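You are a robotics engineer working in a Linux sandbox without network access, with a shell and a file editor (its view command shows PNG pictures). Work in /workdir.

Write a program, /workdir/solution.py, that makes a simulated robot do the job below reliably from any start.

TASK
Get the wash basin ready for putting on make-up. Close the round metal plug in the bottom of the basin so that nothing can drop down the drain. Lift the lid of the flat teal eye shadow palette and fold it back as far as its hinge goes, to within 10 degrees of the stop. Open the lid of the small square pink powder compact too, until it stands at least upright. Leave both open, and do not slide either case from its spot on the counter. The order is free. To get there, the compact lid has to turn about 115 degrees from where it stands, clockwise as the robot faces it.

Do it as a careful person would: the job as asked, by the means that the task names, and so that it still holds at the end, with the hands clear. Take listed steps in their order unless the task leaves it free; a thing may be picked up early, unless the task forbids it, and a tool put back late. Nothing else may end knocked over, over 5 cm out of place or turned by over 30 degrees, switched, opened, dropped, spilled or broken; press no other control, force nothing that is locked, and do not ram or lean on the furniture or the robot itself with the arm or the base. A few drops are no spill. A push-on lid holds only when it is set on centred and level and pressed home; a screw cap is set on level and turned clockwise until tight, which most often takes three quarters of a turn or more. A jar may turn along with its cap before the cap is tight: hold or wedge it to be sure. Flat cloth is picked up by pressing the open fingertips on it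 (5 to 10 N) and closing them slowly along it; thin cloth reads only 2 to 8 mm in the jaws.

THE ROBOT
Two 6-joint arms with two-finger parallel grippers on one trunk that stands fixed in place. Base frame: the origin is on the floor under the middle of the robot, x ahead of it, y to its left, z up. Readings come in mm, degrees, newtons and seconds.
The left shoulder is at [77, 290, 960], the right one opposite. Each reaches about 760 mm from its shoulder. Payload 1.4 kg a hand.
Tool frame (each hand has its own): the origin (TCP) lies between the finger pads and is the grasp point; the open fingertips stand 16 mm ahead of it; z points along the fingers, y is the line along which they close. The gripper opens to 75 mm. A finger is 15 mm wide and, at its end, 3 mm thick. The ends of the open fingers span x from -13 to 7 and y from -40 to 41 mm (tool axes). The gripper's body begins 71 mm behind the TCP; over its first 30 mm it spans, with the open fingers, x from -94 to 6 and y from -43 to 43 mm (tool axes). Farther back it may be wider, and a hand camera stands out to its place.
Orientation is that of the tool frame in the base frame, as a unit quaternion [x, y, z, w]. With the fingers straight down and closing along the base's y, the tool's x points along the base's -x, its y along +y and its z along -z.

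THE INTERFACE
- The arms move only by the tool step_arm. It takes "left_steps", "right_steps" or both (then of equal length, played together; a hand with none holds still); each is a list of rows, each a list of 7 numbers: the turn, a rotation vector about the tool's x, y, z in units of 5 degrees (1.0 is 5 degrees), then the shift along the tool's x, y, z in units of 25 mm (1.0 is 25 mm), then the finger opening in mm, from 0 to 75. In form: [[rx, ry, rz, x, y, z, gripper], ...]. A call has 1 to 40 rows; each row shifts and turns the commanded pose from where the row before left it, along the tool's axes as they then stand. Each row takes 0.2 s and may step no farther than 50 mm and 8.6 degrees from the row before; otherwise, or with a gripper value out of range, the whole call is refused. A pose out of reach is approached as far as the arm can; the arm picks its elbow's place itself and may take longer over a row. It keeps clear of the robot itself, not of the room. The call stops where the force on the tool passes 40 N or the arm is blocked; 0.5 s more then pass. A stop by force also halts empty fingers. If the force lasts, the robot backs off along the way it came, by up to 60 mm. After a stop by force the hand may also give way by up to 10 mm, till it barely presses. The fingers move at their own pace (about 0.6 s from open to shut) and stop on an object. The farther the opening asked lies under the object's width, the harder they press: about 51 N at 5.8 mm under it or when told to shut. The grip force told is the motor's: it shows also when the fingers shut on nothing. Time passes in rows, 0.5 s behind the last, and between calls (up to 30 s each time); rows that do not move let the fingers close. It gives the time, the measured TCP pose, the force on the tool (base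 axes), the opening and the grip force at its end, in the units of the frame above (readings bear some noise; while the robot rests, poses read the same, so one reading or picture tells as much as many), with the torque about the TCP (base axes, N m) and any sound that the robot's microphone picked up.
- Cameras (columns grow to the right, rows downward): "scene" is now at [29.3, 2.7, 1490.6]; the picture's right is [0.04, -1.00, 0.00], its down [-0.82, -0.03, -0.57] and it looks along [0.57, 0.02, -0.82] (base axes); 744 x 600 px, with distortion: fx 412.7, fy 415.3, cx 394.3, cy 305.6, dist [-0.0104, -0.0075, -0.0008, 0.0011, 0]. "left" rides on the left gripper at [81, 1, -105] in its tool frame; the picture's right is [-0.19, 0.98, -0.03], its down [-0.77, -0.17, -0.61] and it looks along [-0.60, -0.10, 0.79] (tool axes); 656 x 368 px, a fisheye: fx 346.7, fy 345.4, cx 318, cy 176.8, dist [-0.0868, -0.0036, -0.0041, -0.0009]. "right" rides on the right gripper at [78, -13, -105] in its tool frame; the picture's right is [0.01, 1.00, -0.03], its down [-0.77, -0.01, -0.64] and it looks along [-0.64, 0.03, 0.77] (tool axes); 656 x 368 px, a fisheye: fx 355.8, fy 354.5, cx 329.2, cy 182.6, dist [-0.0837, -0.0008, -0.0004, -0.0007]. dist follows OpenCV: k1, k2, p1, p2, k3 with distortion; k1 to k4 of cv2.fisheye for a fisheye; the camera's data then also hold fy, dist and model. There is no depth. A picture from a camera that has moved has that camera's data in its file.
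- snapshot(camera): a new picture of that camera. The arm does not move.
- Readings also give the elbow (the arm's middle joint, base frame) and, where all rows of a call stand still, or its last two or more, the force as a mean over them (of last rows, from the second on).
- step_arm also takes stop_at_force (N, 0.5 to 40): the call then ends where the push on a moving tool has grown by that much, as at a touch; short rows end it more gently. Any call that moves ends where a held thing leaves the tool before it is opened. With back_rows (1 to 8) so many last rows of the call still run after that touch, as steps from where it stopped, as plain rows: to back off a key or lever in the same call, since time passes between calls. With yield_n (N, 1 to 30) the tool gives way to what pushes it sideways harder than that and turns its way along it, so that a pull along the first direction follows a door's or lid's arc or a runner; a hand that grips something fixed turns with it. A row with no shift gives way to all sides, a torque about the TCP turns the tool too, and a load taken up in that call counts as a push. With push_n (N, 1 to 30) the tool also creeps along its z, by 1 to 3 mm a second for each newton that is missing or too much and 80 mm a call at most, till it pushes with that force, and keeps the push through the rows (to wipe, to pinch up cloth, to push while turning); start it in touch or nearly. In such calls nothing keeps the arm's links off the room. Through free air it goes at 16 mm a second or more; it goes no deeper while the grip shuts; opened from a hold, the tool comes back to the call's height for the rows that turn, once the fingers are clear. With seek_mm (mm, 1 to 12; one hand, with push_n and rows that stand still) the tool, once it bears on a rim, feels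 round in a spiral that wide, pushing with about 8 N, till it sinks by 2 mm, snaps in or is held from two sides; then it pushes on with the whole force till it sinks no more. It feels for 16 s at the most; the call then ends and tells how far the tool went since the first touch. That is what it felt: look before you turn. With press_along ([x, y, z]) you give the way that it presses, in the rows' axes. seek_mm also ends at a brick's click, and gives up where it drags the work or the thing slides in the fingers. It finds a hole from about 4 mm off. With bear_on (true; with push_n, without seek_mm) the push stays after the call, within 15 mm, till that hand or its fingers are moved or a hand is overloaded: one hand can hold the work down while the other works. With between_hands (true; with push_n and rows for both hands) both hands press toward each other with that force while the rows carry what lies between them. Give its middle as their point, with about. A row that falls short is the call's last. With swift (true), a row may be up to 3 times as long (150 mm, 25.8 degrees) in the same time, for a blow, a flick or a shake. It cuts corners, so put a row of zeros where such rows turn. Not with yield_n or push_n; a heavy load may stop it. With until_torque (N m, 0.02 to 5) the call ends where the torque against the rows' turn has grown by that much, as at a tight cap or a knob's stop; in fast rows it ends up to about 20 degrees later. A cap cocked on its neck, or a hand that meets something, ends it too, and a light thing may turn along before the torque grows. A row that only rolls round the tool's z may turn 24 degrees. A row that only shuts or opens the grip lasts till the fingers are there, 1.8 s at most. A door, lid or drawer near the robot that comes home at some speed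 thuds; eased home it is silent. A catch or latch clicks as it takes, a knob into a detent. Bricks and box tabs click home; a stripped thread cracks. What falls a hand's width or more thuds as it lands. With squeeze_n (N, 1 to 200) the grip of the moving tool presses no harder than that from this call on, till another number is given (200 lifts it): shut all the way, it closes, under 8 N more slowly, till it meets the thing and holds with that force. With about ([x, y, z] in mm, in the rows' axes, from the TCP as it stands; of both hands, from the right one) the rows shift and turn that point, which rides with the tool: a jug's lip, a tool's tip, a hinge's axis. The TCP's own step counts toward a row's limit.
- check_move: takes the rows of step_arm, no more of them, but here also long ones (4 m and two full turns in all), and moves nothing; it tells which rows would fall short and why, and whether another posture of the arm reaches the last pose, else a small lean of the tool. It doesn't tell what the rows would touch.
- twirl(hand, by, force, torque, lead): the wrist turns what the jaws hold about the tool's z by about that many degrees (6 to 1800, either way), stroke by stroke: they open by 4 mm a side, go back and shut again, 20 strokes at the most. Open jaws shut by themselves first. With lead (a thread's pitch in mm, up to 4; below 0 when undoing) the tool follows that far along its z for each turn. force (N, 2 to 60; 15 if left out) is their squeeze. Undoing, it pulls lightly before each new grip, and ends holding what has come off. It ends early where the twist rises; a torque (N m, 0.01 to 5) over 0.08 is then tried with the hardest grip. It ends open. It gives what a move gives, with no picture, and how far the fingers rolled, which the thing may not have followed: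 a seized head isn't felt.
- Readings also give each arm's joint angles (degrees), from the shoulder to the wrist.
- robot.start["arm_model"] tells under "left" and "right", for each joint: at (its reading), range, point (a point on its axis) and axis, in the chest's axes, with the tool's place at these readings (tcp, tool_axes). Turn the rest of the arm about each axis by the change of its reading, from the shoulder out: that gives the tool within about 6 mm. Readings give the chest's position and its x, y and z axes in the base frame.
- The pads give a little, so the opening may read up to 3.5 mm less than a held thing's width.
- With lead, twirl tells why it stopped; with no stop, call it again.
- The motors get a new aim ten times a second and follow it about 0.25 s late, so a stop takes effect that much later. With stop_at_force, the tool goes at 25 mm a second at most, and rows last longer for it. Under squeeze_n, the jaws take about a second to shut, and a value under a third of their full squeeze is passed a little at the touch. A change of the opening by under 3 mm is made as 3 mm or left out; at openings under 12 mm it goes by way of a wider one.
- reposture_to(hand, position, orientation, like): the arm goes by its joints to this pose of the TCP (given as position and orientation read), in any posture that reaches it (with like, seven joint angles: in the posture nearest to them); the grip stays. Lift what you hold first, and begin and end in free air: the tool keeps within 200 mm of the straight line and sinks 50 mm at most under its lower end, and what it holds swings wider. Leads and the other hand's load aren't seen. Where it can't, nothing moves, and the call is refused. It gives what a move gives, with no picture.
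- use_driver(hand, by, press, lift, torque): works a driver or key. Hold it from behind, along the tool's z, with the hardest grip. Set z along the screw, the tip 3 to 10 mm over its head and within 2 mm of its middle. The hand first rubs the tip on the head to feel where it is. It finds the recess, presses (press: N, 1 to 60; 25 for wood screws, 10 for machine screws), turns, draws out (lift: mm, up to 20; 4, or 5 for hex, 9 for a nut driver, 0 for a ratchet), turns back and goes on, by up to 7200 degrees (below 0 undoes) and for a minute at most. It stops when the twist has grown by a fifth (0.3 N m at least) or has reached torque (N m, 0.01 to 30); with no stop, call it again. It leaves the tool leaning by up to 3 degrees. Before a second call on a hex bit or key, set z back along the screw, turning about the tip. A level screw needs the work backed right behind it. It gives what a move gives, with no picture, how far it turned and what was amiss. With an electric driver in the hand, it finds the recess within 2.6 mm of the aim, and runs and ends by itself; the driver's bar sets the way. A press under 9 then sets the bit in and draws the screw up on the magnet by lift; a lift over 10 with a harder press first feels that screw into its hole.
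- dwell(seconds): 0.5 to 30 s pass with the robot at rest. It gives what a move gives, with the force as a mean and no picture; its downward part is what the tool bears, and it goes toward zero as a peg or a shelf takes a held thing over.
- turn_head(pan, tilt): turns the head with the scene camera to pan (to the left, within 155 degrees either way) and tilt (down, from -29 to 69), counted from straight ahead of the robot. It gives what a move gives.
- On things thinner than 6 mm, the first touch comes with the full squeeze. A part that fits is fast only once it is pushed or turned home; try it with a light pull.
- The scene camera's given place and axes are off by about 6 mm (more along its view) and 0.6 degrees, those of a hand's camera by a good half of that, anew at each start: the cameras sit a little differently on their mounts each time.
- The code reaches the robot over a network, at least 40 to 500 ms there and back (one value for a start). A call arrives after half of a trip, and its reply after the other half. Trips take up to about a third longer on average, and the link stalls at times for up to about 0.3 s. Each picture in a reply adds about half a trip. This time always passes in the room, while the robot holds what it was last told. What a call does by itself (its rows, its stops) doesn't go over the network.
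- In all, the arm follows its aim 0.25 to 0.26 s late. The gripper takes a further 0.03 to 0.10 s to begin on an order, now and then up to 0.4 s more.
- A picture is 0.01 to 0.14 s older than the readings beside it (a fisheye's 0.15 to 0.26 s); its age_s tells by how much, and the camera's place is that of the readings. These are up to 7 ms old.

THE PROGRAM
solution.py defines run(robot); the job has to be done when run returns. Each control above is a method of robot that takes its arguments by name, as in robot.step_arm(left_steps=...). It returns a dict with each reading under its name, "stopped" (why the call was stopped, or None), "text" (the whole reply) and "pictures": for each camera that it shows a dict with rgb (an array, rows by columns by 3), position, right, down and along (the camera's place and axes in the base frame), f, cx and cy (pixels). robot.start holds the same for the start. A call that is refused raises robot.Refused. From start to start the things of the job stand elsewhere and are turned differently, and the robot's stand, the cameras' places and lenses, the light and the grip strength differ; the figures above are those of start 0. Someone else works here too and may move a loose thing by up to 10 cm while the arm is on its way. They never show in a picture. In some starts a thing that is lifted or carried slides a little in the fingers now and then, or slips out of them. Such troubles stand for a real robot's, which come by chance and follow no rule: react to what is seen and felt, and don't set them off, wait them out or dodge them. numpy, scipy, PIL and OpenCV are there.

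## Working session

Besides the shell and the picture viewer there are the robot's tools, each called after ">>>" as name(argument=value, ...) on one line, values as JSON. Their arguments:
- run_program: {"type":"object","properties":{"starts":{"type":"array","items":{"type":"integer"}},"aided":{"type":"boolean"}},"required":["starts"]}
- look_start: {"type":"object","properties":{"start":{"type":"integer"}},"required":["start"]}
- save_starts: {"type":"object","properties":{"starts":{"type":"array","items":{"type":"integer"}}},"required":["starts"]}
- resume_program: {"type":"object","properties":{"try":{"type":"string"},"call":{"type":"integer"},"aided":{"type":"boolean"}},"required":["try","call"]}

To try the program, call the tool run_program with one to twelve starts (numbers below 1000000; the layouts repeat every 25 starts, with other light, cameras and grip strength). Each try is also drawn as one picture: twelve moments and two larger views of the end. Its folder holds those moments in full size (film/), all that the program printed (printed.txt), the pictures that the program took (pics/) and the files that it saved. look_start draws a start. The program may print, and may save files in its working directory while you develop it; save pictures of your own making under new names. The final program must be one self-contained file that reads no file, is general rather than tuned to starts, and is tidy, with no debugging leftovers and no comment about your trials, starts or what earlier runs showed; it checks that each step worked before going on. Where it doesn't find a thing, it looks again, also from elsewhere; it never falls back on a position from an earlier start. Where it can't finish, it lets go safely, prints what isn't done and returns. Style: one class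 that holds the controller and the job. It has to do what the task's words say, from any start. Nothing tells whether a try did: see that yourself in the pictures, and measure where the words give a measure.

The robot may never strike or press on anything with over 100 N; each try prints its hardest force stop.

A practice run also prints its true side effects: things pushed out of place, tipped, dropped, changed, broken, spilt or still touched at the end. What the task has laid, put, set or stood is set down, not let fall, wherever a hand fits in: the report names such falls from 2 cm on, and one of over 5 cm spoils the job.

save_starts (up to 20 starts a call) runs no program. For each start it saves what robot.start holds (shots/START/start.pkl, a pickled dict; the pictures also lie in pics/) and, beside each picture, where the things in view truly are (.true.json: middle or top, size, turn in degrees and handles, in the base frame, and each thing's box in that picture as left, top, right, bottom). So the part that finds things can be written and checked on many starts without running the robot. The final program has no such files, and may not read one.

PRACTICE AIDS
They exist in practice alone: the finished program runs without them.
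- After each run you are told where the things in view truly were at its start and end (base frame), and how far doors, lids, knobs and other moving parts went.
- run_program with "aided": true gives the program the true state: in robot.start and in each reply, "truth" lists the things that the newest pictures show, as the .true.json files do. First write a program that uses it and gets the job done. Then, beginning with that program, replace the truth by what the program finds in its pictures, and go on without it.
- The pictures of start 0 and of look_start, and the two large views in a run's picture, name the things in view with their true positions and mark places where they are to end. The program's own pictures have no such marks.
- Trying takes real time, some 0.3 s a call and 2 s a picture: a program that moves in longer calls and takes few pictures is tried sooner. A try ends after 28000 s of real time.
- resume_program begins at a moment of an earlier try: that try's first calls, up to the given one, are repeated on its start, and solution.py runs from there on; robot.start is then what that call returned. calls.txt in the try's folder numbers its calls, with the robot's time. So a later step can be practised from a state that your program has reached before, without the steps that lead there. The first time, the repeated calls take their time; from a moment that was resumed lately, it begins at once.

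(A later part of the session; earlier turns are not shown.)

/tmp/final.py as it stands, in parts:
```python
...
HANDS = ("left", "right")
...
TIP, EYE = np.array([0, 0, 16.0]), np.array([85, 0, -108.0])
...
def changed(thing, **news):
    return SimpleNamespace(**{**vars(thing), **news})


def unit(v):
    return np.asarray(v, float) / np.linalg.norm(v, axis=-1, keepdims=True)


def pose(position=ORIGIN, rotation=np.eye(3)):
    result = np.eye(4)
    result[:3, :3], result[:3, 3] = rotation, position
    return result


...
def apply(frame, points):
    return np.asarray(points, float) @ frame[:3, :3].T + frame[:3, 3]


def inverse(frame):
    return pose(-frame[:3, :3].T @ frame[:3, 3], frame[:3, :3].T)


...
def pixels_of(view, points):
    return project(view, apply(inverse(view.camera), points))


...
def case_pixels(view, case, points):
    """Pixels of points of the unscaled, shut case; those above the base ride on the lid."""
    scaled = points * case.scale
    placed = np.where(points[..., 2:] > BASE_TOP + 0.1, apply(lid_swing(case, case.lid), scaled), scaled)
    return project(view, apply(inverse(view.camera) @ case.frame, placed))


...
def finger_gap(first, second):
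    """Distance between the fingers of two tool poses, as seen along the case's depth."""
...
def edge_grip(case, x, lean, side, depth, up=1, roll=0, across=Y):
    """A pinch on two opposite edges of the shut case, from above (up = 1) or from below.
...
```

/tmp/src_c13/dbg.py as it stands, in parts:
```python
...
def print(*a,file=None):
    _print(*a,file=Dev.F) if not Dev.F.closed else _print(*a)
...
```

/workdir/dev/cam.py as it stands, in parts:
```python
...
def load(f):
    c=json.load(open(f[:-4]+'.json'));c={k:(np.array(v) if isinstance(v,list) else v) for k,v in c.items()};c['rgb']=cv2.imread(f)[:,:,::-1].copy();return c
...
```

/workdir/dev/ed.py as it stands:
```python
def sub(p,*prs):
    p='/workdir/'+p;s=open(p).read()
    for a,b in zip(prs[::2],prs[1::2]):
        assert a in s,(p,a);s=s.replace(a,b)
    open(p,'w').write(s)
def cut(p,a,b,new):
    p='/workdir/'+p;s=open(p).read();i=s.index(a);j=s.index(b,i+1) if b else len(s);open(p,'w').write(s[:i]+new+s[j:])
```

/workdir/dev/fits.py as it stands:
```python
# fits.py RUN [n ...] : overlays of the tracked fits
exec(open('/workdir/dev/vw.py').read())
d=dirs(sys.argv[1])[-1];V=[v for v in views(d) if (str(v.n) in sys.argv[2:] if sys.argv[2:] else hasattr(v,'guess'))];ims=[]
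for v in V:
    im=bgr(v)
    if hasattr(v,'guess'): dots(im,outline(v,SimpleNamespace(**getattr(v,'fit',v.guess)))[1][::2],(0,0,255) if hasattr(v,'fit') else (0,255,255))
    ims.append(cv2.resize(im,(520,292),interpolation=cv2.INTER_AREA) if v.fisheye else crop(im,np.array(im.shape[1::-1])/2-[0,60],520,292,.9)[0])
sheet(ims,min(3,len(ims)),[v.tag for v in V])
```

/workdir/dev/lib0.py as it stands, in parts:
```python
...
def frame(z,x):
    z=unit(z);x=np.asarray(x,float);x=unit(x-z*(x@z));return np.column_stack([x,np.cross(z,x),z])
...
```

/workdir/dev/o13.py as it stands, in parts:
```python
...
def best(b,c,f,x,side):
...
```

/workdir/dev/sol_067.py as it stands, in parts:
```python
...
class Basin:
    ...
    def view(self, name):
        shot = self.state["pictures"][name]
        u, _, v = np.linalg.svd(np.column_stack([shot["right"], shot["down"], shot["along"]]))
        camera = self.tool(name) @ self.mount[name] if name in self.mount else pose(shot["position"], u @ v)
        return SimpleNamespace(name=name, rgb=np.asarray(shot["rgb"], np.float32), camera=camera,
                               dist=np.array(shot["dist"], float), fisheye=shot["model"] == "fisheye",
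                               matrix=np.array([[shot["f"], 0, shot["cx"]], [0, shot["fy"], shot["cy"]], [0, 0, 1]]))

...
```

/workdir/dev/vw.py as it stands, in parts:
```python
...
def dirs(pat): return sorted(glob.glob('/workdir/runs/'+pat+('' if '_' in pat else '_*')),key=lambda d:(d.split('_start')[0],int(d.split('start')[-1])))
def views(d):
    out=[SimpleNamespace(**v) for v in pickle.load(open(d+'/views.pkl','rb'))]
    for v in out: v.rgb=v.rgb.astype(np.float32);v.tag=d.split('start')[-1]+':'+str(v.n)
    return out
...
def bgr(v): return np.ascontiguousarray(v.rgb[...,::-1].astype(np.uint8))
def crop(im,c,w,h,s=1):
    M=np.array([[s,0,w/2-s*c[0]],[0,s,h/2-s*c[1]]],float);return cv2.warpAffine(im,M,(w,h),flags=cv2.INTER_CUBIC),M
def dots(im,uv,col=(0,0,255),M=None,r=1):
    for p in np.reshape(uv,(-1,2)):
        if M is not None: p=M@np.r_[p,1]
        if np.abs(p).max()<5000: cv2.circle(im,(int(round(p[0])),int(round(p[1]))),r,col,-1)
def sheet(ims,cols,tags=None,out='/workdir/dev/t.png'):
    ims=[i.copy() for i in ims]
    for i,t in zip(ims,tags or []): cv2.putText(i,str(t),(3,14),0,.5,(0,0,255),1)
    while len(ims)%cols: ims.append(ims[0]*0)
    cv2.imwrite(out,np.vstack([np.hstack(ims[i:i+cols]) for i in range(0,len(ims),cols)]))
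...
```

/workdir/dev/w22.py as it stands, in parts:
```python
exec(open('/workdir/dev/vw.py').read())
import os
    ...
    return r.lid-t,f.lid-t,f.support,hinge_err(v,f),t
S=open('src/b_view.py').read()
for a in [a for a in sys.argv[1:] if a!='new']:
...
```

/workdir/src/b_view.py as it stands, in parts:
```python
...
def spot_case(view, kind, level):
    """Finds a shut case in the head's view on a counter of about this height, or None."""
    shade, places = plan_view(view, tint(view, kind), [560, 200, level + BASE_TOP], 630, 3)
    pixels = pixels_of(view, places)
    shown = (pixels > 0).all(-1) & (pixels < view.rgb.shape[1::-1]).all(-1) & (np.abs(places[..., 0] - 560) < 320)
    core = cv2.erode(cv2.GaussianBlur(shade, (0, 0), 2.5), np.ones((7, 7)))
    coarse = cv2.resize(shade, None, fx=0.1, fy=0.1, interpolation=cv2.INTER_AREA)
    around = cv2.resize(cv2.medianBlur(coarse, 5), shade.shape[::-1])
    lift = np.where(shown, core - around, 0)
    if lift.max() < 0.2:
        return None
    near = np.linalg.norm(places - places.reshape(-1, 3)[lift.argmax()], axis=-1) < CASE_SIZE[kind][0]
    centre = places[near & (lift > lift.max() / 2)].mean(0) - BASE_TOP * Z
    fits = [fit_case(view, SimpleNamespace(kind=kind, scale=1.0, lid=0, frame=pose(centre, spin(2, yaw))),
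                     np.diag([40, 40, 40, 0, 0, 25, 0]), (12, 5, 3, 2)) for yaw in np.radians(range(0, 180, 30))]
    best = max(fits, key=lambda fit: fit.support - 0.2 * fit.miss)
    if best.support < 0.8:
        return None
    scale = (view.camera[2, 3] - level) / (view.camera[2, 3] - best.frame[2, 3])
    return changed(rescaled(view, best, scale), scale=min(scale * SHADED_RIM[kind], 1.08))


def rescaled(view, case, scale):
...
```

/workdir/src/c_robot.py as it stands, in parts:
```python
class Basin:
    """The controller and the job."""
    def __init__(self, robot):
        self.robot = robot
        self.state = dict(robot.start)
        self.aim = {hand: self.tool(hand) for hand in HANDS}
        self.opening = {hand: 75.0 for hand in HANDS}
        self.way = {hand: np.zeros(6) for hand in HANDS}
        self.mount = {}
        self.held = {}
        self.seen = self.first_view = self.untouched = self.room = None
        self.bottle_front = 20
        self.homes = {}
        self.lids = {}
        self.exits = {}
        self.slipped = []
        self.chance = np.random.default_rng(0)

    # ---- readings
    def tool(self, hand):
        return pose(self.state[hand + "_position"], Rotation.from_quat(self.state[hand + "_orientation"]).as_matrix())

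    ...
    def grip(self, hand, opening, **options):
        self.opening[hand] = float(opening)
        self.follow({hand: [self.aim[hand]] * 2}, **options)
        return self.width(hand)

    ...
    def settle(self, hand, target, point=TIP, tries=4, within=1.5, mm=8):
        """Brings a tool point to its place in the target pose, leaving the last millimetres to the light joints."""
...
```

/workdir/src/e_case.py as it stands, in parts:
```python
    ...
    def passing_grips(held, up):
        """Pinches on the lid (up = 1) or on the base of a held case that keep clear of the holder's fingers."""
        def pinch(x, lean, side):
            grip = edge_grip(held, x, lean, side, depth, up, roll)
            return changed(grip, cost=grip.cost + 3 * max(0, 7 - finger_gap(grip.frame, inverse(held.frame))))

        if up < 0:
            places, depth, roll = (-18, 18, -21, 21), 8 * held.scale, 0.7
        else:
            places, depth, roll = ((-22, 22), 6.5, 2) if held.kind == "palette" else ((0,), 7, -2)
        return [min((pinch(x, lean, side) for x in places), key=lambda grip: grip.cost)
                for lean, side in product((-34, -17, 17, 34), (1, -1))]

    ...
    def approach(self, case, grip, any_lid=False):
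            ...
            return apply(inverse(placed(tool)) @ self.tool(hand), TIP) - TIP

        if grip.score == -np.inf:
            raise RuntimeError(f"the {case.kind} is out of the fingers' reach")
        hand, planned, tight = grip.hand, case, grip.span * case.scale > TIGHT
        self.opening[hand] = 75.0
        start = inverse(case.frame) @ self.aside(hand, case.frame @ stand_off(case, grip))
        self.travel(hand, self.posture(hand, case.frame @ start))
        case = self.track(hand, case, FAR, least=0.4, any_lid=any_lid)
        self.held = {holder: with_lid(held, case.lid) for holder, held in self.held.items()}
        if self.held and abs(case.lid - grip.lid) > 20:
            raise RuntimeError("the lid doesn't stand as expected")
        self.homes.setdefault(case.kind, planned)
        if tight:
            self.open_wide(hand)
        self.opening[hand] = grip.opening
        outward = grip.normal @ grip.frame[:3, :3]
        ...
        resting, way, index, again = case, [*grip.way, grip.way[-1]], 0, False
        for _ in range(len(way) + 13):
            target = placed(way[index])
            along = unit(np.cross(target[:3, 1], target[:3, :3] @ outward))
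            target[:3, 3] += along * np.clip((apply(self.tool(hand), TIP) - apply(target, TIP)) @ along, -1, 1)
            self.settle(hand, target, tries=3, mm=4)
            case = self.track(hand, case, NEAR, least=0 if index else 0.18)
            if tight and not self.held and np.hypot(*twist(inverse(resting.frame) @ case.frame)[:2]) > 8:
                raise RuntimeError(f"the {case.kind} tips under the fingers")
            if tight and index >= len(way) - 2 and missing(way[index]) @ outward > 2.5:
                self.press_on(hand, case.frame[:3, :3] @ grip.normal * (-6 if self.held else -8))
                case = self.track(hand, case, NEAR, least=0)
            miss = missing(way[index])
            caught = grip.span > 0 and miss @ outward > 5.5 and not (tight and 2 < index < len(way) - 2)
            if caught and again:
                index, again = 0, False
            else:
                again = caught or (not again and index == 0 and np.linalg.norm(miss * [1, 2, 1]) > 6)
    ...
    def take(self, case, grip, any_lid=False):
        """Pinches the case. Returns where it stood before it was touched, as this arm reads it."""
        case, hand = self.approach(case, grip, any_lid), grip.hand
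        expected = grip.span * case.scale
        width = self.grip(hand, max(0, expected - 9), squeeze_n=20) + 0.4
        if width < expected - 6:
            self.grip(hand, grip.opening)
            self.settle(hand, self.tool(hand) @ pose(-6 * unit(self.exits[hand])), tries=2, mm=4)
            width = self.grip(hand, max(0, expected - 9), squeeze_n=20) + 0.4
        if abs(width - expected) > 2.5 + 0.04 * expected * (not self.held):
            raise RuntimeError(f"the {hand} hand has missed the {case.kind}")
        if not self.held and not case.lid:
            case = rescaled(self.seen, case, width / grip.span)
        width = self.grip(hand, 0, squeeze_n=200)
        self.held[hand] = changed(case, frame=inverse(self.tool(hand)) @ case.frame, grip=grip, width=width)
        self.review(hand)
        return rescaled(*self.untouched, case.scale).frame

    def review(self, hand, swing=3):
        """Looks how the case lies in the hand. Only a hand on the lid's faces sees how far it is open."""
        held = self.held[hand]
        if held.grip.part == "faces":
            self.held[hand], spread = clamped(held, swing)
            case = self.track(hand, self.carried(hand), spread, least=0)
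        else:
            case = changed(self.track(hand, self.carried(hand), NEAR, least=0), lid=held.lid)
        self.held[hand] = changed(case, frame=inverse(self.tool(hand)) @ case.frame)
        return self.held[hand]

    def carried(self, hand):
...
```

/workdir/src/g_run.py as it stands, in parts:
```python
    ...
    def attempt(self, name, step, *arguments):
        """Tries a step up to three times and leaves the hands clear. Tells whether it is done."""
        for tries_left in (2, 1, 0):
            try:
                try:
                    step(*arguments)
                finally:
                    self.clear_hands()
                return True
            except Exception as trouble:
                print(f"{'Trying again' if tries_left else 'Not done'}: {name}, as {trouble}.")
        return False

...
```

```bash
cd /workdir && python - <<'E'
import pickle,itertools
L=pickle.load(open('runs/093_start114/log.pkl','rb'))['log']
for h in('left','right'): print(h,*['%d:%g'%(next(g)['n'],k) for k,g in itertools.groupby((x for x in L if x['h']==h and 150<x['n']<447),key=lambda x:x['g'])])
E
python dev/fits.py 093_start114 230 250 261 289 392 431
```

```text
left 152:75.1 182:65.1 183:64.8 225:74.7 262:71.4 263:75.1 290:71.8 291:75.1 323:72.5 324:75.1 361:68.5 362:74.4 381:74.7 393:71 394:74.7 420:75.1 425:74.7 426:75.1 432:71 433:75.1
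right 187:75.1 222:65.1 223:64.8 444:74.7
```

View /workdir/dev/t.png

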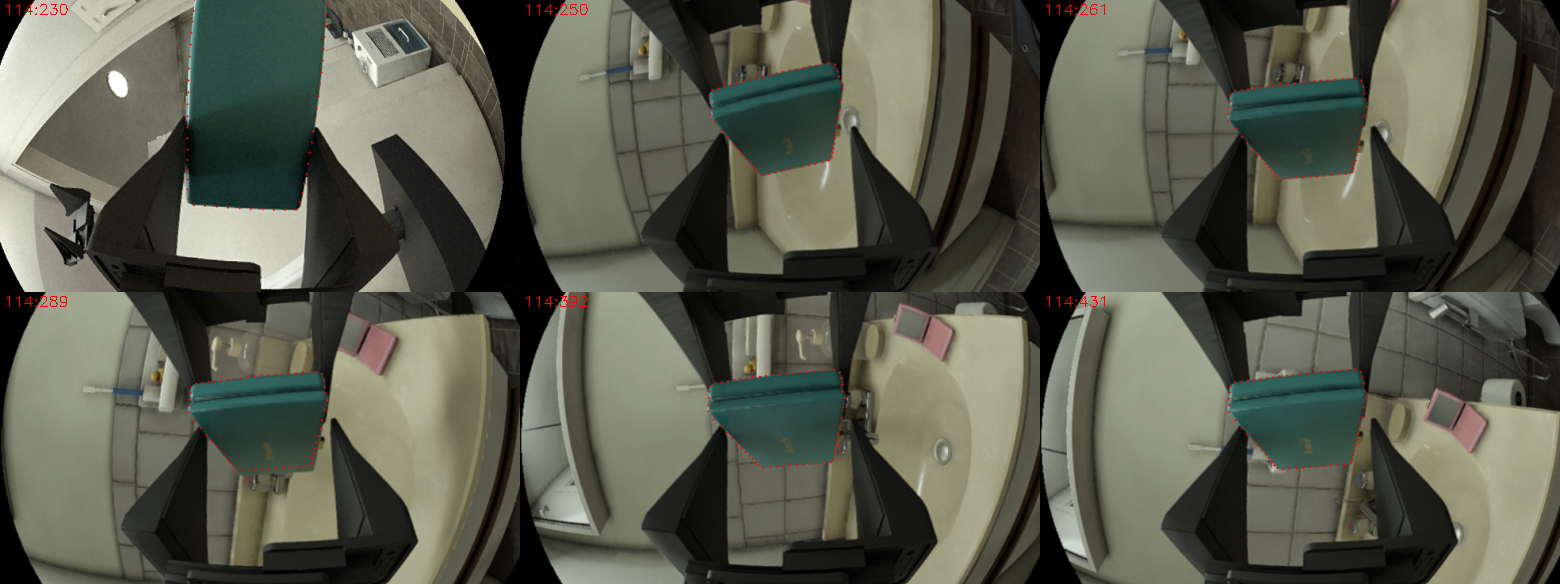

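```bash
cd /workdir && python - <<'E'
exec(open('/workdir/dev/vw.py').read())
ims=[]
for v in views('runs/093_start114'):
    if v.n in(261,360,392):
        c=SimpleNamespace(**v.fit);p=case_pixels(v,c,np.array([[-18,0,9.]]))[0];im,M=crop(bgr(v),p,620,300,2.4);im=np.uint8(255*(im/255.)**.6)
        for s in(-1,1):
            for z,col in((0,(0,255,0)),(8,(0,255,255)),(12,(0,0,255))): dots(im,pixels_of(v,apply(c.frame,[[-20,s*34,z]])),col,M,2)
        ims.append(im)
sheet(ims,3)
h=SimpleNamespace(kind='palette',scale=.936,lid=0)
for g in Basin.passing_grips(changed(h,frame=inverse(edge_grip(h,-51.6,44,1,9,roll=4).frame)),-1):
    h.frame=inverse(g.frame);print(apply(g.frame,TIP),g.frame[0,[0,2]],'|',*['%d/%d/%d:%.0f'%(apply(u.frame,TIP)[0],np.degrees(np.arcsin(u.frame[0,2])),np.sign(u.frame[0,0]),finger_gap(u.frame,g.frame)) for u in Basin.passing_grips(h,1)])
E
```

```text
[-18.   -0.    4.8] [ 0.8 -0.6] | 22/-34/1:30 22/-34/-1:30 22/-17/1:28 22/-17/-1:27 -22/17/1:6 22/17/-1:25 -22/34/1:9 -22/34/-1:9
[-18.   -0.    4.8] [-0.8 -0.6] | 22/-34/1:12 22/-34/-1:12 22/-17/1:12 22/-17/-1:12 -22/17/1:6 22/17/-1:9 -22/34/1:9 -22/34/-1:9
[-18.   -0.    6.3] [ 1.  -0.3] | 22/-34/1:31 22/-34/-1:31 22/-17/1:29 22/-17/-1:29 -22/17/1:6 22/17/-1:28 -22/34/1:7 -22/34/-1:7
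[-18.   -0.    6.3] [-1.  -0.3] | 22/-34/1:22 22/-34/-1:22 22/-17/1:20 22/-17/-1:20 -22/17/1:6 22/17/-1:17 -22/34/1:6 -22/34/-1:6
[-18.   -0.    6.3] [1.  0.3] | 22/-34/1:31 22/-34/-1:26 22/-17/1:30 22/-17/-1:25 -22/17/1:4 22/17/-1:29 -22/34/1:4 -22/34/-1:4
[-18.   -0.    6.3] [-1.   0.3] | 22/-34/1:33 22/-34/-1:32 22/-17/1:31 22/-17/-1:30 -22/17/1:3 22/17/-1:29 -22/34/1:3 -22/34/-1:3
[18.  -0.   4.8] [0.8 0.6] | 22/-34/1:9 22/-34/-1:9 -22/-17/1:9 22/-17/-1:6 -22/17/1:12 -22/17/-1:12 -22/34/1:12 -22/34/-1:12
[-18.   -0.    4.8] [-0.8  0.6] | 22/-34/1:33 22/-34/-1:33 22/-17/1:33 22/-17/-1:31 -22/17/1:3 22/17/-1:31 -22/34/1:4 -22/34/-1:4
```

View /workdir/dev/t.png

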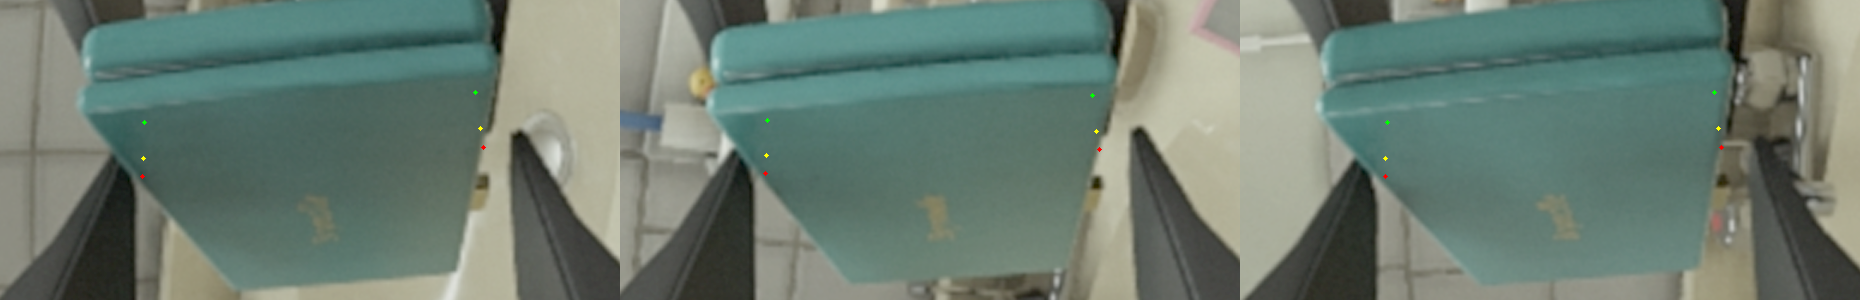

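```bash
cd /workdir && python - <<'E'
exec(open('dev/ed.py').read())
sub('src/e_case.py','''((-22, 22), 6.5, 2) if held.kind''','''((-22, 22, -34, 34), 6.5, 2) if held.kind''',
'''grip.cost + 3 * max(0, 7 - finger_gap(''','''grip.cost + 3 * max(0, 9 - finger_gap(''',
'''        if width < expected - 6:
            self.grip(hand, grip.opening)
            self.settle(hand, self.tool(hand) @ pose(-6 * unit(self.exits[hand])), tries=2, mm=4)
''','''        short, on_fingers = width < expected - 6, self.held and width > expected + 2.5
        if short or on_fingers:
            self.grip(hand, grip.opening)
            self.settle(hand, self.tool(hand) @ pose((-6 if short else 4) * unit(self.exits[hand])), tries=2, mm=4)
''')
sub('src/b_view.py','''    if best.support < 0.8:
        return None
    scale = (view.camera[2, 3] - level) / (view.camera[2, 3] - best.frame[2, 3])
''','''    scale = (view.camera[2, 3] - level) / (view.camera[2, 3] - best.frame[2, 3])
    if best.support < 0.8 or scale < 0.84:
        return None
''')
exec(open('/workdir/dev/vw.py').read())
for kind,k in(('palette',.936),('compact',.93),('compact',1.06)):
  h=SimpleNamespace(kind=kind,scale=k,lid=0);print(kind,k)
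  top=edge_grip(h,-30,44,1,9) if kind=='palette' else edge_grip(h,0,0,1,12)
  for g in Basin.passing_grips(changed(h,frame=inverse(top.frame)),-1)[::2]:
    h.frame=inverse(g.frame);print(apply(g.frame,TIP),'%.0f'%finger_gap(g.frame,top.frame),'|',*['%d/%d/%d:%.0f'%(apply(u.frame,TIP)[0],np.degrees(np.arcsin(u.frame[0,2])),np.sign(u.frame[0,0]),finger_gap(u.frame,g.frame)) for u in Basin.passing_grips(h,1)])
E
grep -h ' sup ' runs/09[23]*/track.txt | grep -o 'k[01]\.[0-9]*' | sort | uniq | head -5 | tr '\n' ' '; grep -B3 -A1 'has missed' runs/093_start122/track.txt; grep -B4 "doesn't come" runs/093_start113/track.txt;  grep -B4 -A3 "has lost" runs/093_start118/track.txt; grep -B4 "SEEN palette lid 113 .-38" runs/093_start121/track.txt
```

```text
palette 0.936
[-18.   -0.    4.8] 13 | 22/-34/1:30 22/-34/-1:30 22/-17/1:28 22/-17/-1:27 -34/17/1:13 22/17/-1:25 -22/34/1:9 -22/34/-1:9
[-18.   -0.    6.3] 11 | 22/-34/1:31 22/-34/-1:31 22/-17/1:29 22/-17/-1:29 -34/17/1:10 22/17/-1:28 -34/34/1:13 -34/34/-1:13
[18.  -0.   6.3] 25 | -34/-34/1:23 34/-34/-1:13 -22/-17/1:17 -34/-17/-1:24 -22/17/1:20 -22/17/-1:20 -22/34/1:22 -22/34/-1:22
[18.  -0.   4.8] 12 | 22/-34/1:9 22/-34/-1:9 -22/-17/1:9 -34/-17/-1:13 -22/17/1:12 -22/17/-1:12 -22/34/1:12 -22/34/-1:12
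compact 0.93
[21.  -0.   4.6] 11 | 0/-34/1:14 0/-34/-1:7 0/-17/1:13 0/-17/-1:13 0/17/1:16 0/17/-1:16 0/34/1:19 0/34/-1:19
[21. -0.  6.] 10 | 0/-34/1:12 0/-34/-1:8 0/-17/1:12 0/-17/-1:11 0/17/1:13 0/17/-1:14 0/34/1:16 0/34/-1:16
[-21.  -0.   6.] 8 | 0/-34/1:16 0/-34/-1:16 0/-17/1:13 0/-17/-1:11 0/17/1:10 0/17/-1:11 0/34/1:8 0/34/-1:12
[-18.   -0.    4.6] 9 | 0/-34/1:17 0/-34/-1:17 0/-17/1:14 0/-17/-1:14 0/17/1:11 0/17/-1:11 0/34/1:7 0/34/-1:12
compact 1.06
[21.  -0.   5.6] 12 | 0/-34/1:15 0/-34/-1:9 0/-17/1:14 0/-17/-1:14 0/17/1:17 0/17/-1:17 0/34/1:20 0/34/-1:20
[21.  -0.   7.1] 10 | 0/-34/1:13 0/-34/-1:9 0/-17/1:12 0/-17/-1:12 0/17/1:14 0/17/-1:15 0/34/1:17 0/34/-1:17
[-21.   -0.    7.1] 9 | 0/-34/1:17 0/-34/-1:17 0/-17/1:14 0/-17/-1:13 0/17/1:12 0/17/-1:11 0/34/1:9 0/34/-1:12
[-18.   -0.    5.6] 10 | 0/-34/1:18 0/-34/-1:18 0/-17/1:16 0/-17/-1:15 0/17/1:12 0/17/-1:12 0/34/1:8 0/34/-1:13
k0.820 k0.821 k0.927 k0.930 k0.935 77 l sup 0.68 k1.033 L0 [ 18.8  -0.5 -31.3] y [ 1 57 -1] 74.9 -0.0
79 l sup 0.72 k1.033 L0 [ 17.3   0.9 -15.6] y [ 0 57 -1] 74.9 -0.0
83 l sup 0.82 k1.033 L0 [16.5  1.1  9. ] y [ 0 57 -1] 74.9 -0.0
Trying again, as the left hand has missed the compact.
87 r sup 0.93 k1.033 L0 [-0.6  1.6  9.5] y [ 0 57 -1] 59.1 -0.0
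231 l sup 0.52 k1.036 L0 [24.  -0.9 22.9] y [-3 57  9] 74.9 -0.0
235 l sup 0.48 k1.036 L0 [33.9  1.4 15.1] y [ 1 57  8] 74.9 -0.0
238 l sup 0.42 k1.039 L0 [31.3 -0.4 13.1] y [ 0 57  7] 71.9 -0.0
241 TEXT left hand out of reach, approached as far as the arm can: row 1 (row 1: the arm can't take that pose from this posture; short by 0.0 mm and 4.0 degree
Trying again: opening the palette, as the case doesn't come off the counter.
DOWN palette 130
483 s sup 0.49 k1.055 L117 [ 1.7 14.5 -0. ] y [-3 57  0] False 115.0
SEEN palette lid 117 [-14.   3.] -3.0 true 115 off [-16.   5.   0.] yaw -3
TAKE palette left [  0.  -62.4  53.8] [  8.7  45.2 -88.8] score -10.0
Trying again: opening the palette, as the left camera has lost the palette.
MARK palette 488 867.1
489 s sup 0.51 k1.055 L117 [ 1.9 13.4 -0. ] y [-4 57  0] False 115.0
SEEN palette lid 117 [-13.   3.] -4.0 true 115 off [-16.   5.   0.] yaw -3
MARK down306 306 544.9
308 l sup 0.20 k1.009 L80 [ -3.1 -37.9  57.7] y [ 0 57 -9] 5.2 115.0
DOWN palette 119
319 s sup 0.39 k1.009 L113 [22.3 30.4  0. ] y [ 2 57  0] False 114.2
SEEN palette lid 113 [-38.   1.] 2.0 true 114 off [-36.   2.   0.] yaw 1
```

```bash
cd /workdir && cat > dev/w23.py <<'E'
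exec(open('/workdir/dev/vw.py').read())
D=[v for d in dirs('09?') for v in views(d) if v.name!='scene' and hasattr(v,'fit') and 3<v.widths[v.name]<9]
pickle.dump(D,open('/tmp/faces.pkl','wb'));n=0
for v in D:
    t=v.truth[v.fit['kind'][0]+'lid']['now']
    if abs(v.fit['lid']-t)>5 or abs(v.guess['lid']-t)>8: print(v.tag,v.fit['kind'],'prior %.0f fit %.0f true %.0f sup %.2f'%(v.guess['lid'],v.fit['lid'],t,v.fit['support']))
print(len(D),np.percentile([v.fit['support'] for v in D],[2,5,10,50])*100)
E
python dev/w23.py; python dev/fits.py 093_start121 308 319
```

```text
41:134 compact prior 61 fit 58 true 66 sup 0.49
46:301 palette prior 69 fit 72 true 79 sup 0.39
50:156 compact prior 51 fit 55 true 59 sup 0.56
52:379 palette prior 113 fit 106 true 115 sup 0.46
103:141 compact prior 55 fit 62 true 65 sup 0.52
121:139 compact prior 60 fit 62 true 69 sup 0.51
121:302 palette prior 68 fit 64 true 72 sup 0.14
121:308 palette prior 113 fit 80 true 115 sup 0.20
146 [37.5 43.2 44.6 57.5]
```

View /workdir/dev/t.png

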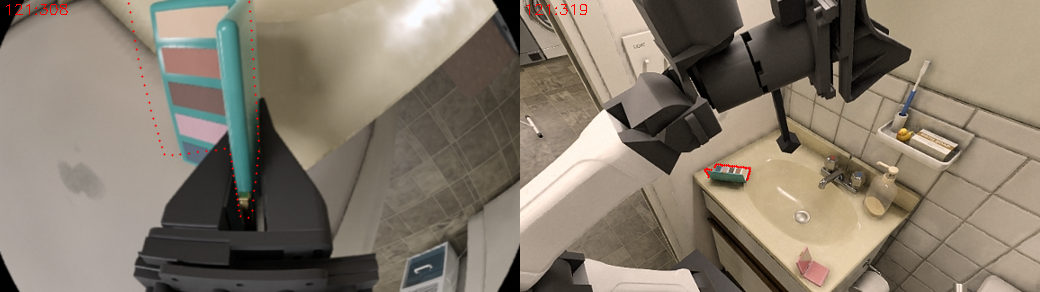

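```bash
cd /workdir && python - <<'E'
exec(open('dev/ed.py').read())
sub('src/e_case.py','''        self.held[hand] = changed(case, frame=inverse(self.tool(hand)) @ case.frame)
        return self.held[hand]
''','''        if case.support > 0.3:
            self.held[hand] = changed(case, frame=inverse(self.tool(hand)) @ case.frame)
        return self.held[hand]
''')
E
src/mk j6; sed -n '/MARK palette/,$p' runs/093_start123/track.txt | tail -12 | cut -c1-120; python - <<'E'
import pickle,itertools
L=pickle.load(open('runs/093_start123/log.pkl','rb'))['log']
print(*['%d:%g'%(next(g)['n'],k) for k,g in itertools.groupby((x for x in L if x['h']=='left' and 310<x['n']),key=lambda x:x['g'])][:14])
E
python dev/fits.py 093_start118 483 486 485; tail -8 runs/093_start118/calls.txt
```

```text
undefined: set() unused: {'time'}
976 r sup 0.69 k1.077 L0 [-29.6  -3.1  -4.7] y [ 1 57 -1] 75.0 -0.0
980 r sup 0.72 k1.077 L0 [-20.   -5.5   3.2] y [  0  55 -15] 75.0 -0.0
982 r sup 0.90 k1.077 L0 [-18.9  -6.5 -18.8] y [  0  56 -10] 75.0 -0.0
986 r sup 0.71 k1.077 L0 [-18.4  -7.9  -1.7] y [  0  56 -11] 75.0 -0.0
990 r sup 0.80 k1.077 L0 [-18.8  -1.7  -2.6] y [  0  56 -10] 75.0 -0.0
MARK down993 993 1861.4
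995 l sup 0.67 k1.077 L0 [-53.2  -0.1  14.2] y [ 0 57  1] 74.5 0.0
DOWN palette 0
Not done: opening the palette, as the right fingers don't get round the palette.
Trying again: putting the shut palette straight, as the palette is nowhere to be seen.
Trying again: putting the shut palette straight, as the palette is nowhere to be seen.
Not done: putting the shut palette straight, as the palette is nowhere to be seen.
311:0 318:75 356:75.1 362:75 363:74.6 369:74.7 469:74.6 556:74.5 562:74.6 661:74.5 679:74.6 719:74.5 785:74.6 929:74.5
484 859.7 s step_arm
485 859.8 s snapshot
486 861.2 s step_arm
487 866.1 s step_arm
488 867.1 s step_arm
489 867.3 s snapshot
490 869.9 s step_arm
491 871.0 s step_arm
```

View /workdir/dev/t.png

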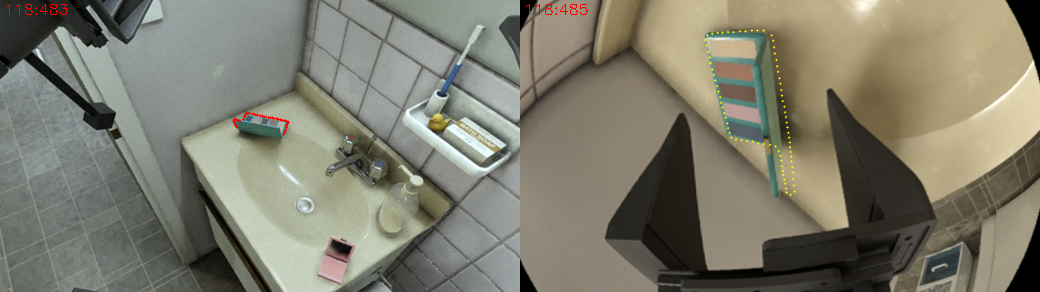

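```bash
cd /workdir && python - <<'E'
exec(open('dev/ed.py').read())
sub('src/e_case.py','FAR, least=0.4, any_lid','FAR, least=0.25 if case.lid else 0.4, any_lid',
'''                raise RuntimeError(f"the {case.kind} tips under the fingers")
''','''                self.tries_left = 0
                raise RuntimeError(f"the {case.kind} is too wide for the jaws and tips under them")
''')
sub('src/c_robot.py','''        self.slipped = []
''','''        self.slipped = []
        self.tries_left = 0
''')
sub('src/g_run.py','''        for tries_left in (2, 1, 0):
''','''        self.tries_left = 3
        while self.tries_left:
            self.tries_left -= 1
''',"if tries_left else","if self.tries_left else")
cut('src/c_robot.py','        self.way = {hand','        self.tries_left','''        self.way = {hand: np.zeros(6) for hand in HANDS}  # the sense in which each joint has last turned
        self.mount = {}  # by hand: the camera's pose in the tool frame
        self.held = {}  # by hand: the case that it holds, in the tool frame
        self.exits = {}  # by hand: the way out for fingers that are at a case
        self.seen = self.first_view = self.untouched = self.room = None
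        self.bottle_front = 20  # how far behind the plug the soap bottle may begin
        self.homes = {}  # by kind: the case before it was first touched
        self.lids = {}  # by kind: how far the case on the counter is open
        self.slipped = []  # points of the palette's rim where a push has failed
''')
E
src/mk j6
```

```text
undefined: set() unused: {'time'}
```

>>> run_program(starts=[114,124,129,139,148,130], aided=true)

```text
start 114: the program ran to its end; ended at 505 s after 297 calls; force stops 0; side effects: none; picture: runs/094_start114/film.png
truly, at the start (base frame, mm): basin stopper middle [608.0, -11.0, 712.0], slid to 14.0 (shut 0.0, open 14.0); compact lid middle [405.0, -129.0, 824.0], turned to -0.0 degrees (shut 0.0, open 115.0); powder compact middle [405.0, -129.0, 815.0], turned -165.0 degrees; soap pump middle [551.0, -240.0, 983.0], slid to -0.0 (shut 0.0, open 12.0); soap bottle middle [548.0, -247.0, 886.0], turned -145.0 degrees; tip-out tray middle [487.0, 156.0, 676.0], turned to -0.0 degrees (shut 0.0, open 40.0); bath soap box middle [581.0, -288.0, 1066.0], turned -133.0 degrees; small rubber duck middle [619.0, -232.0, 1069.0], turned -163.0 degrees; cold basin tap middle [662.0, -176.0, 858.0], turned to 0.0 degrees (shut 0.0, open 120.0)
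truly, at the end (base frame, mm): basin stopper middle [608.0, -11.0, 698.0], slid to -0.0 (shut 0.0, open 14.0); compact lid middle [734.0, 188.0, 849.0], turned to 114.8 degrees (shut 0.0, open 115.0); compact lid middle [413.0, -172.0, 845.0], turned to 114.9 degrees (shut 0.0, open 115.0); bathroom light switch middle [637.0, 415.0, 1214.0], turned to 50.0 degrees (shut 0.0, open 50.0); fan switch middle [674.0, 380.0, 1205.0], turned to -0.0 degrees (shut 0.0, open 50.0); toothbrush middle [667.0, -227.0, 1141.0], turned -43.0 degrees; bath soap box middle [581.0, -288.0, 1066.0], turned -133.0 degrees; small rubber duck middle [619.0, -232.0, 1069.0], turned -163.0 degrees; soap pump middle [551.0, -240.0, 983.0], slid to -0.0 (shut 0.0, open 12.0); right mirror door middle [542.0, -266.0, 1739.0], slid to 0.0 (shut 0.0, open 225.0)
truly, parts that move: basin stopper slides from 0 (shut) to 14 (open) mm: 14 at the start, -0 to 14 on the way, -0 at the end; compact lid turns from 0 (shut) to 115 (open) degrees: -0 at the start, -0 to -0 on the way, -0 at the end; soap pump slides from 0 (shut) to 12 (open) mm: -0 at the start, -0 to -0 on the way, -0 at the end; tip-out tray turns from 0 (shut) to 40 (open) degrees: -0 at the start, -0 to -0 on the way, -0 at the end; cold basin tap turns from 0 (shut) to 120 (open) degrees: 0 at the start, 0 to 0 on the way, 0 at the end; bathroom light switch turns from 0 (shut) to 50 (open) degrees: 50 at the start, 50 to 50 on the way, 50 at the end; compact lid turns from 0 (shut) to 115 (open) degrees: -0 at the start, -0 to -0 on the way, -0 at the end; compact lid turns from 0 (shut) to 115 (open) degrees: -0 at the start, -0 to -0 on the way, -0 at the end

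start 124: the program ran to its end; ended at 880 s after 435 calls; force stops 0; side effects: none; picture: runs/094_start124/film.png
truly, at the start (base frame, mm): basin stopper middle [623.0, -31.0, 706.0], slid to 14.0 (shut 0.0, open 14.0); compact lid middle [766.0, 190.0, 820.0], turned to -0.0 degrees (shut 0.0, open 115.0); compact lid middle [371.0, -82.0, 819.0], turned to -0.0 degrees (shut 0.0, open 115.0); powder compact middle [371.0, -82.0, 809.0], turned 7.0 degrees; soap pump middle [565.0, -241.0, 978.0], slid to -0.0 (shut 0.0, open 12.0); soap bottle middle [563.0, -248.0, 880.0], turned -134.0 degrees; tip-out tray middle [490.0, 127.0, 670.0], turned to -0.0 degrees (shut 0.0, open 40.0); bath soap box middle [617.0, -310.0, 1060.0], turned -129.0 degrees; small rubber duck middle [650.0, -251.0, 1064.0], turned -159.0 degrees; bathroom light switch middle [620.0, 396.0, 1208.0], turned to 50.0 degrees (shut 0.0, open 50.0); cold basin tap middle [689.0, -192.0, 852.0], turned to 0.0 degrees (shut 0.0, open 120.0); fan switch middle [661.0, 363.0, 1199.0], turned to -0.0 degrees (shut 0.0, open 50.0); toothbrush middle [697.0, -243.0, 1135.0], turned -39.0 degrees; drain lift rod middle [737.0, -160.0, 875.0], slid to -0.0 (shut 0.0, open 20.0)
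truly, at the end (base frame, mm): basin stopper middle [623.0, -31.0, 692.0], slid to 0.0 (shut 0.0, open 14.0); compact lid middle [725.0, 176.0, 848.0], turned to 114.9 degrees (shut 0.0, open 115.0); compact lid middle [360.0, -35.0, 841.0], turned to 115.0 degrees (shut 0.0, open 115.0); bathroom light switch middle [620.0, 396.0, 1208.0], turned to 50.0 degrees (shut 0.0, open 50.0); fan switch middle [661.0, 363.0, 1199.0], turned to -0.0 degrees (shut 0.0, open 50.0); toothbrush middle [697.0, -243.0, 1135.0], turned -39.0 degrees; bath soap box middle [617.0, -310.0, 1060.0], turned -129.0 degrees; small rubber duck middle [650.0, -251.0, 1064.0], turned -159.0 degrees; soap pump middle [565.0, -241.0, 978.0], slid to -0.0 (shut 0.0, open 12.0)
truly, parts that move: basin stopper slides from 0 (shut) to 14 (open) mm: 14 at the start, -0 to 14 on the way, 0 at the end; compact lid turns from 0 (shut) to 115 (open) degrees: -0 at the start, -0 to -0 on the way, -0 at the end; compact lid turns from 0 (shut) to 115 (open) degrees: -0 at the start, -0 to -0 on the way, -0 at the end; soap pump slides from 0 (shut) to 12 (open) mm: -0 at the start, -0 to -0 on the way, -0 at the end; tip-out tray turns from 0 (shut) to 40 (open) degrees: -0 at the start, -0 to -0 on the way, -0 at the end; bathroom light switch turns from 0 (shut) to 50 (open) degrees: 50 at the start, 50 to 50 on the way, 50 at the end; cold basin tap turns from 0 (shut) to 120 (open) degrees: 0 at the start, 0 to 0 on the way, 0 at the end; fan switch turns from 0 (shut) to 50 (open) degrees: -0 at the start, -0 to -0 on the way, -0 at the end

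start 129: the program ran to its end; ended at 533 s after 332 calls; force stops 0; side effects: none; picture: runs/094_start129/film.png
truly, at the start (base frame, mm): basin stopper middle [586.0, -1.0, 710.0], slid to 14.0 (shut 0.0, open 14.0); compact lid middle [631.0, 307.0, 824.0], turned to -0.0 degrees (shut 0.0, open 115.0); compact lid middle [320.0, -63.0, 822.0], turned to -0.0 degrees (shut 0.0, open 115.0); body lotion pump middle [172.0, -654.0, 954.0], slid to -0.0 (shut 0.0, open 12.0); framed picture middle [230.0, -708.0, 930.0], turned -130.0 degrees; body lotion bottle middle [179.0, -653.0, 849.0], turned -142.0 degrees; powder compact middle [320.0, -62.0, 813.0], turned -5.0 degrees; sprayer trigger middle [316.0, -438.0, 695.0], turned to -0.0 degrees (shut 0.0, open 9.0); bidet sprayer middle [349.0, -453.0, 674.0], turned 140.0 degrees; flush lever middle [193.0, -456.0, 695.0], turned to -0.0 degrees (shut 0.0, open 32.0); bath soap box middle [574.0, -279.0, 1065.0], turned -130.0 degrees; soap pump middle [527.0, -197.0, 982.0], slid to -0.0 (shut 0.0, open 12.0); soap bottle middle [524.0, -204.0, 885.0], turned -150.0 degrees; tip-out tray middle [458.0, 160.0, 675.0], turned to -0.0 degrees (shut 0.0, open 40.0); tank lid middle [166.0, -663.0, 748.0], turned 140.0 degrees; small rubber duck middle [609.0, -221.0, 1068.0], turned -160.0 degrees
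truly, at the end (base frame, mm): basin stopper middle [586.0, -1.0, 696.0], slid to 0.0 (shut 0.0, open 14.0); compact lid middle [605.0, 257.0, 853.0], turned to 114.9 degrees (shut 0.0, open 115.0); compact lid middle [323.0, -27.0, 842.0], turned to 114.8 degrees (shut 0.0, open 115.0); bathroom light switch middle [594.0, 426.0, 1212.0], turned to 50.0 degrees (shut 0.0, open 50.0); fan switch middle [634.0, 392.0, 1203.0], turned to -0.0 degrees (shut 0.0, open 50.0); toothbrush middle [656.0, -214.0, 1140.0], turned -40.0 degrees; bath soap box middle [574.0, -279.0, 1065.0], turned -130.0 degrees; small rubber duck middle [609.0, -221.0, 1068.0], turned -160.0 degrees; soap pump middle [527.0, -197.0, 982.0], slid to -0.0 (shut 0.0, open 12.0); right mirror door middle [533.0, -259.0, 1738.0], slid to 0.0 (shut 0.0, open 225.0)
truly, parts that move: basin stopper slides from 0 (shut) to 14 (open) mm: 14 at the start, -0 to 14 on the way, 0 at the end; compact lid turns from 0 (shut) to 115 (open) degrees: -0 at the start, -0 to -0 on the way, -0 at the end; compact lid turns from 0 (shut) to 115 (open) degrees: -0 at the start, -0 to -0 on the way, -0 at the end; body lotion pump slides from 0 (shut) to 12 (open) mm: -0 at the start, -0 to -0 on the way, -0 at the end; sprayer trigger turns from 0 (shut) to 9 (open) degrees: -0 at the start, -0 to -0 on the way, -0 at the end; flush lever turns from 0 (shut) to 32 (open) degrees: -0 at the start, -0 to -0 on the way, -0 at the end; soap pump slides from 0 (shut) to 12 (open) mm: -0 at the start, -0 to -0 on the way, -0 at the end; tip-out tray turns from 0 (shut) to 40 (open) degrees: -0 at the start, -0 to -0 on the way, -0 at the end

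start 139: the program ran to its end; ended at 549 s after 305 calls; force stops 0; side effects: none; picture: runs/094_start139/film.png
truly, at the start (base frame, mm): basin stopper middle [608.0, -11.0, 712.0], slid to 14.0 (shut 0.0, open 14.0); compact lid middle [405.0, -129.0, 824.0], turned to -0.0 degrees (shut 0.0, open 115.0); powder compact middle [405.0, -130.0, 815.0], turned -165.0 degrees; soap pump middle [551.0, -240.0, 983.0], slid to -0.0 (shut 0.0, open 12.0); soap bottle middle [548.0, -247.0, 886.0], turned -145.0 degrees; tip-out tray middle [487.0, 156.0, 676.0], turned to -0.0 degrees (shut 0.0, open 40.0); bath soap box middle [581.0, -288.0, 1066.0], turned -133.0 degrees; small rubber duck middle [619.0, -232.0, 1069.0], turned -163.0 degrees; cold basin tap middle [662.0, -176.0, 858.0], turned to 0.0 degrees (shut 0.0, open 120.0)
truly, at the end (base frame, mm): basin stopper middle [608.0, -11.0, 698.0], slid to 0.0 (shut 0.0, open 14.0); compact lid middle [731.0, 192.0, 849.0], turned to 115.0 degrees (shut 0.0, open 115.0); compact lid middle [417.0, -167.0, 845.0], turned to 115.0 degrees (shut 0.0, open 115.0); bathroom light switch middle [637.0, 415.0, 1214.0], turned to 50.0 degrees (shut 0.0, open 50.0); toothbrush middle [667.0, -227.0, 1141.0], turned -43.0 degrees; bath soap box middle [581.0, -288.0, 1066.0], turned -133.0 degrees; fan switch middle [674.0, 379.0, 1205.0], turned to -0.0 degrees (shut 0.0, open 50.0); small rubber duck middle [619.0, -232.0, 1069.0], turned -163.0 degrees; soap pump middle [551.0, -240.0, 983.0], slid to -0.0 (shut 0.0, open 12.0); right mirror door middle [542.0, -266.0, 1739.0], slid to 0.0 (shut 0.0, open 225.0)
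truly, parts that move: basin stopper slides from 0 (shut) to 14 (open) mm: 14 at the start, -0 to 14 on the way, 0 at the end; compact lid turns from 0 (shut) to 115 (open) degrees: -0 at the start, -0 to -0 on the way, -0 at the end; soap pump slides from 0 (shut) to 12 (open) mm: -0 at the start, -0 to -0 on the way, -0 at the end; tip-out tray turns from 0 (shut) to 40 (open) degrees: -0 at the start, -0 to -0 on the way, -0 at the end; cold basin tap turns from 0 (shut) to 120 (open) degrees: 0 at the start, 0 to 0 on the way, 0 at the end; bathroom light switch turns from 0 (shut) to 50 (open) degrees: 50 at the start, 50 to 50 on the way, 50 at the end; compact lid turns from 0 (shut) to 115 (open) degrees: -0 at the start, -0 to -0 on the way, -0 at the end; compact lid turns from 0 (shut) to 115 (open) degrees: -0 at the start, -0 to -0 on the way, -0 at the end

start 148: the program ran to its end; ended at 653 s after 368 calls; force stops 0; side effects: none; picture: runs/094_start148/film.png
truly, at the start (base frame, mm): basin stopper middle [700.0, 42.0, 709.0], slid to 14.0 (shut 0.0, open 14.0); compact lid middle [638.0, 289.0, 824.0], turned to -0.0 degrees (shut 0.0, open 115.0); compact lid middle [705.0, -204.0, 821.0], turned to -0.0 degrees (shut 0.0, open 115.0); bathroom light switch middle [456.0, 392.0, 1211.0], turned to 50.0 degrees (shut 0.0, open 50.0); tip-out tray middle [501.0, 97.0, 673.0], turned to -0.0 degrees (shut 0.0, open 40.0); fan switch middle [508.0, 388.0, 1201.0], turned to -0.0 degrees (shut 0.0, open 50.0); eye shadow palette middle [639.0, 289.0, 814.0], turned -72.0 degrees
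truly, at the end (base frame, mm): basin stopper middle [700.0, 42.0, 695.0], slid to 0.0 (shut 0.0, open 14.0); compact lid middle [651.0, 291.0, 824.0], turned to -0.0 degrees (shut 0.0, open 115.0); compact lid middle [720.0, -164.0, 844.0], turned to 107.8 degrees (shut 0.0, open 115.0); bathroom light switch middle [456.0, 392.0, 1211.0], turned to 50.0 degrees (shut 0.0, open 50.0); fan switch middle [508.0, 388.0, 1201.0], turned to -0.0 degrees (shut 0.0, open 50.0)
truly, parts that move: basin stopper slides from 0 (shut) to 14 (open) mm: 14 at the start, -0 to 14 on the way, 0 at the end; compact lid turns from 0 (shut) to 115 (open) degrees: -0 at the start, -0 to -0 on the way, -0 at the end; compact lid turns from 0 (shut) to 115 (open) degrees: -0 at the start, -0 to -0 on the way, -0 at the end; bathroom light switch turns from 0 (shut) to 50 (open) degrees: 50 at the start, 50 to 50 on the way, 50 at the end; tip-out tray turns from 0 (shut) to 40 (open) degrees: -0 at the start, -0 to -0 on the way, -0 at the end; fan switch turns from 0 (shut) to 50 (open) degrees: -0 at the start, -0 to -0 on the way, -0 at the end; compact lid turns from 0 (shut) to 115 (open) degrees: -0 at the start, -0 to -0 on the way, -0 at the end; hot basin tap turns from 0 (shut) to 120 (open) degrees: 0 at the start, 0 to 0 on the way, 0 at the end

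start 130: the program ran to its end; ended at 436 s after 263 calls; force stops 0; side effects: palette was pushed out of place; picture: runs/094_start130/film.png
truly, at the start (base frame, mm): basin stopper middle [613.0, -42.0, 701.0], slid to 14.0 (shut 0.0, open 14.0); compact lid middle [751.0, 192.0, 816.0], turned to -0.0 degrees (shut 0.0, open 115.0); compact lid middle [317.0, -75.0, 814.0], turned to -0.0 degrees (shut 0.0, open 115.0); powder compact middle [318.0, -75.0, 805.0], turned -54.0 degrees; tip-out tray middle [492.0, 125.0, 666.0], turned to -0.0 degrees (shut 0.0, open 40.0); soap pump middle [585.0, -295.0, 973.0], slid to -0.0 (shut 0.0, open 12.0); soap bottle middle [580.0, -300.0, 876.0], turned -169.0 degrees; small rubber duck middle [626.0, -263.0, 1059.0], turned -163.0 degrees; bath soap box middle [588.0, -319.0, 1056.0], turned -133.0 degrees
truly, at the end (base frame, mm): compact lid middle [627.0, -2.0, 706.0], turned to -0.0 degrees (shut 0.0, open 115.0); compact lid middle [355.0, -49.0, 836.0], turned to 115.0 degrees (shut 0.0, open 115.0); bathroom light switch middle [640.0, 385.0, 1204.0], turned to 50.0 degrees (shut 0.0, open 50.0); toothbrush middle [673.0, -258.0, 1131.0], turned -43.0 degrees; bath soap box middle [588.0, -319.0, 1056.0], turned -133.0 degrees; fan switch middle [678.0, 349.0, 1194.0], turned to -0.0 degrees (shut 0.0, open 50.0); small rubber duck middle [626.0, -263.0, 1059.0], turned -163.0 degrees; right mirror door middle [549.0, -297.0, 1729.0], slid to 0.0 (shut 0.0, open 225.0)
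truly, parts that move: basin stopper slides from 0 (shut) to 14 (open) mm: 14 at the start, -0 to 14 on the way, -0 at the end; compact lid turns from 0 (shut) to 115 (open) degrees: -0 at the start, -0 to -0 on the way, -0 at the end; compact lid turns from 0 (shut) to 115 (open) degrees: -0 at the start, -0 to -0 on the way, -0 at the end; tip-out tray turns from 0 (shut) to 40 (open) degrees: -0 at the start, -0 to -0 on the way, -0 at the end; soap pump slides from 0 (shut) to 12 (open) mm: -0 at the start, -0 to -0 on the way, -0 at the end; bathroom light switch turns from 0 (shut) to 50 (open) degrees: 50 at the start, 50 to 50 on the way, 50 at the end; fan switch turns from 0 (shut) to 50 (open) degrees: -0 at the start, -0 to -0 on the way, -0 at the end; right mirror door slides from 0 (shut) to 225 (open) mm: 0 at the start, 0 to 0 on the way, 0 at the end
```

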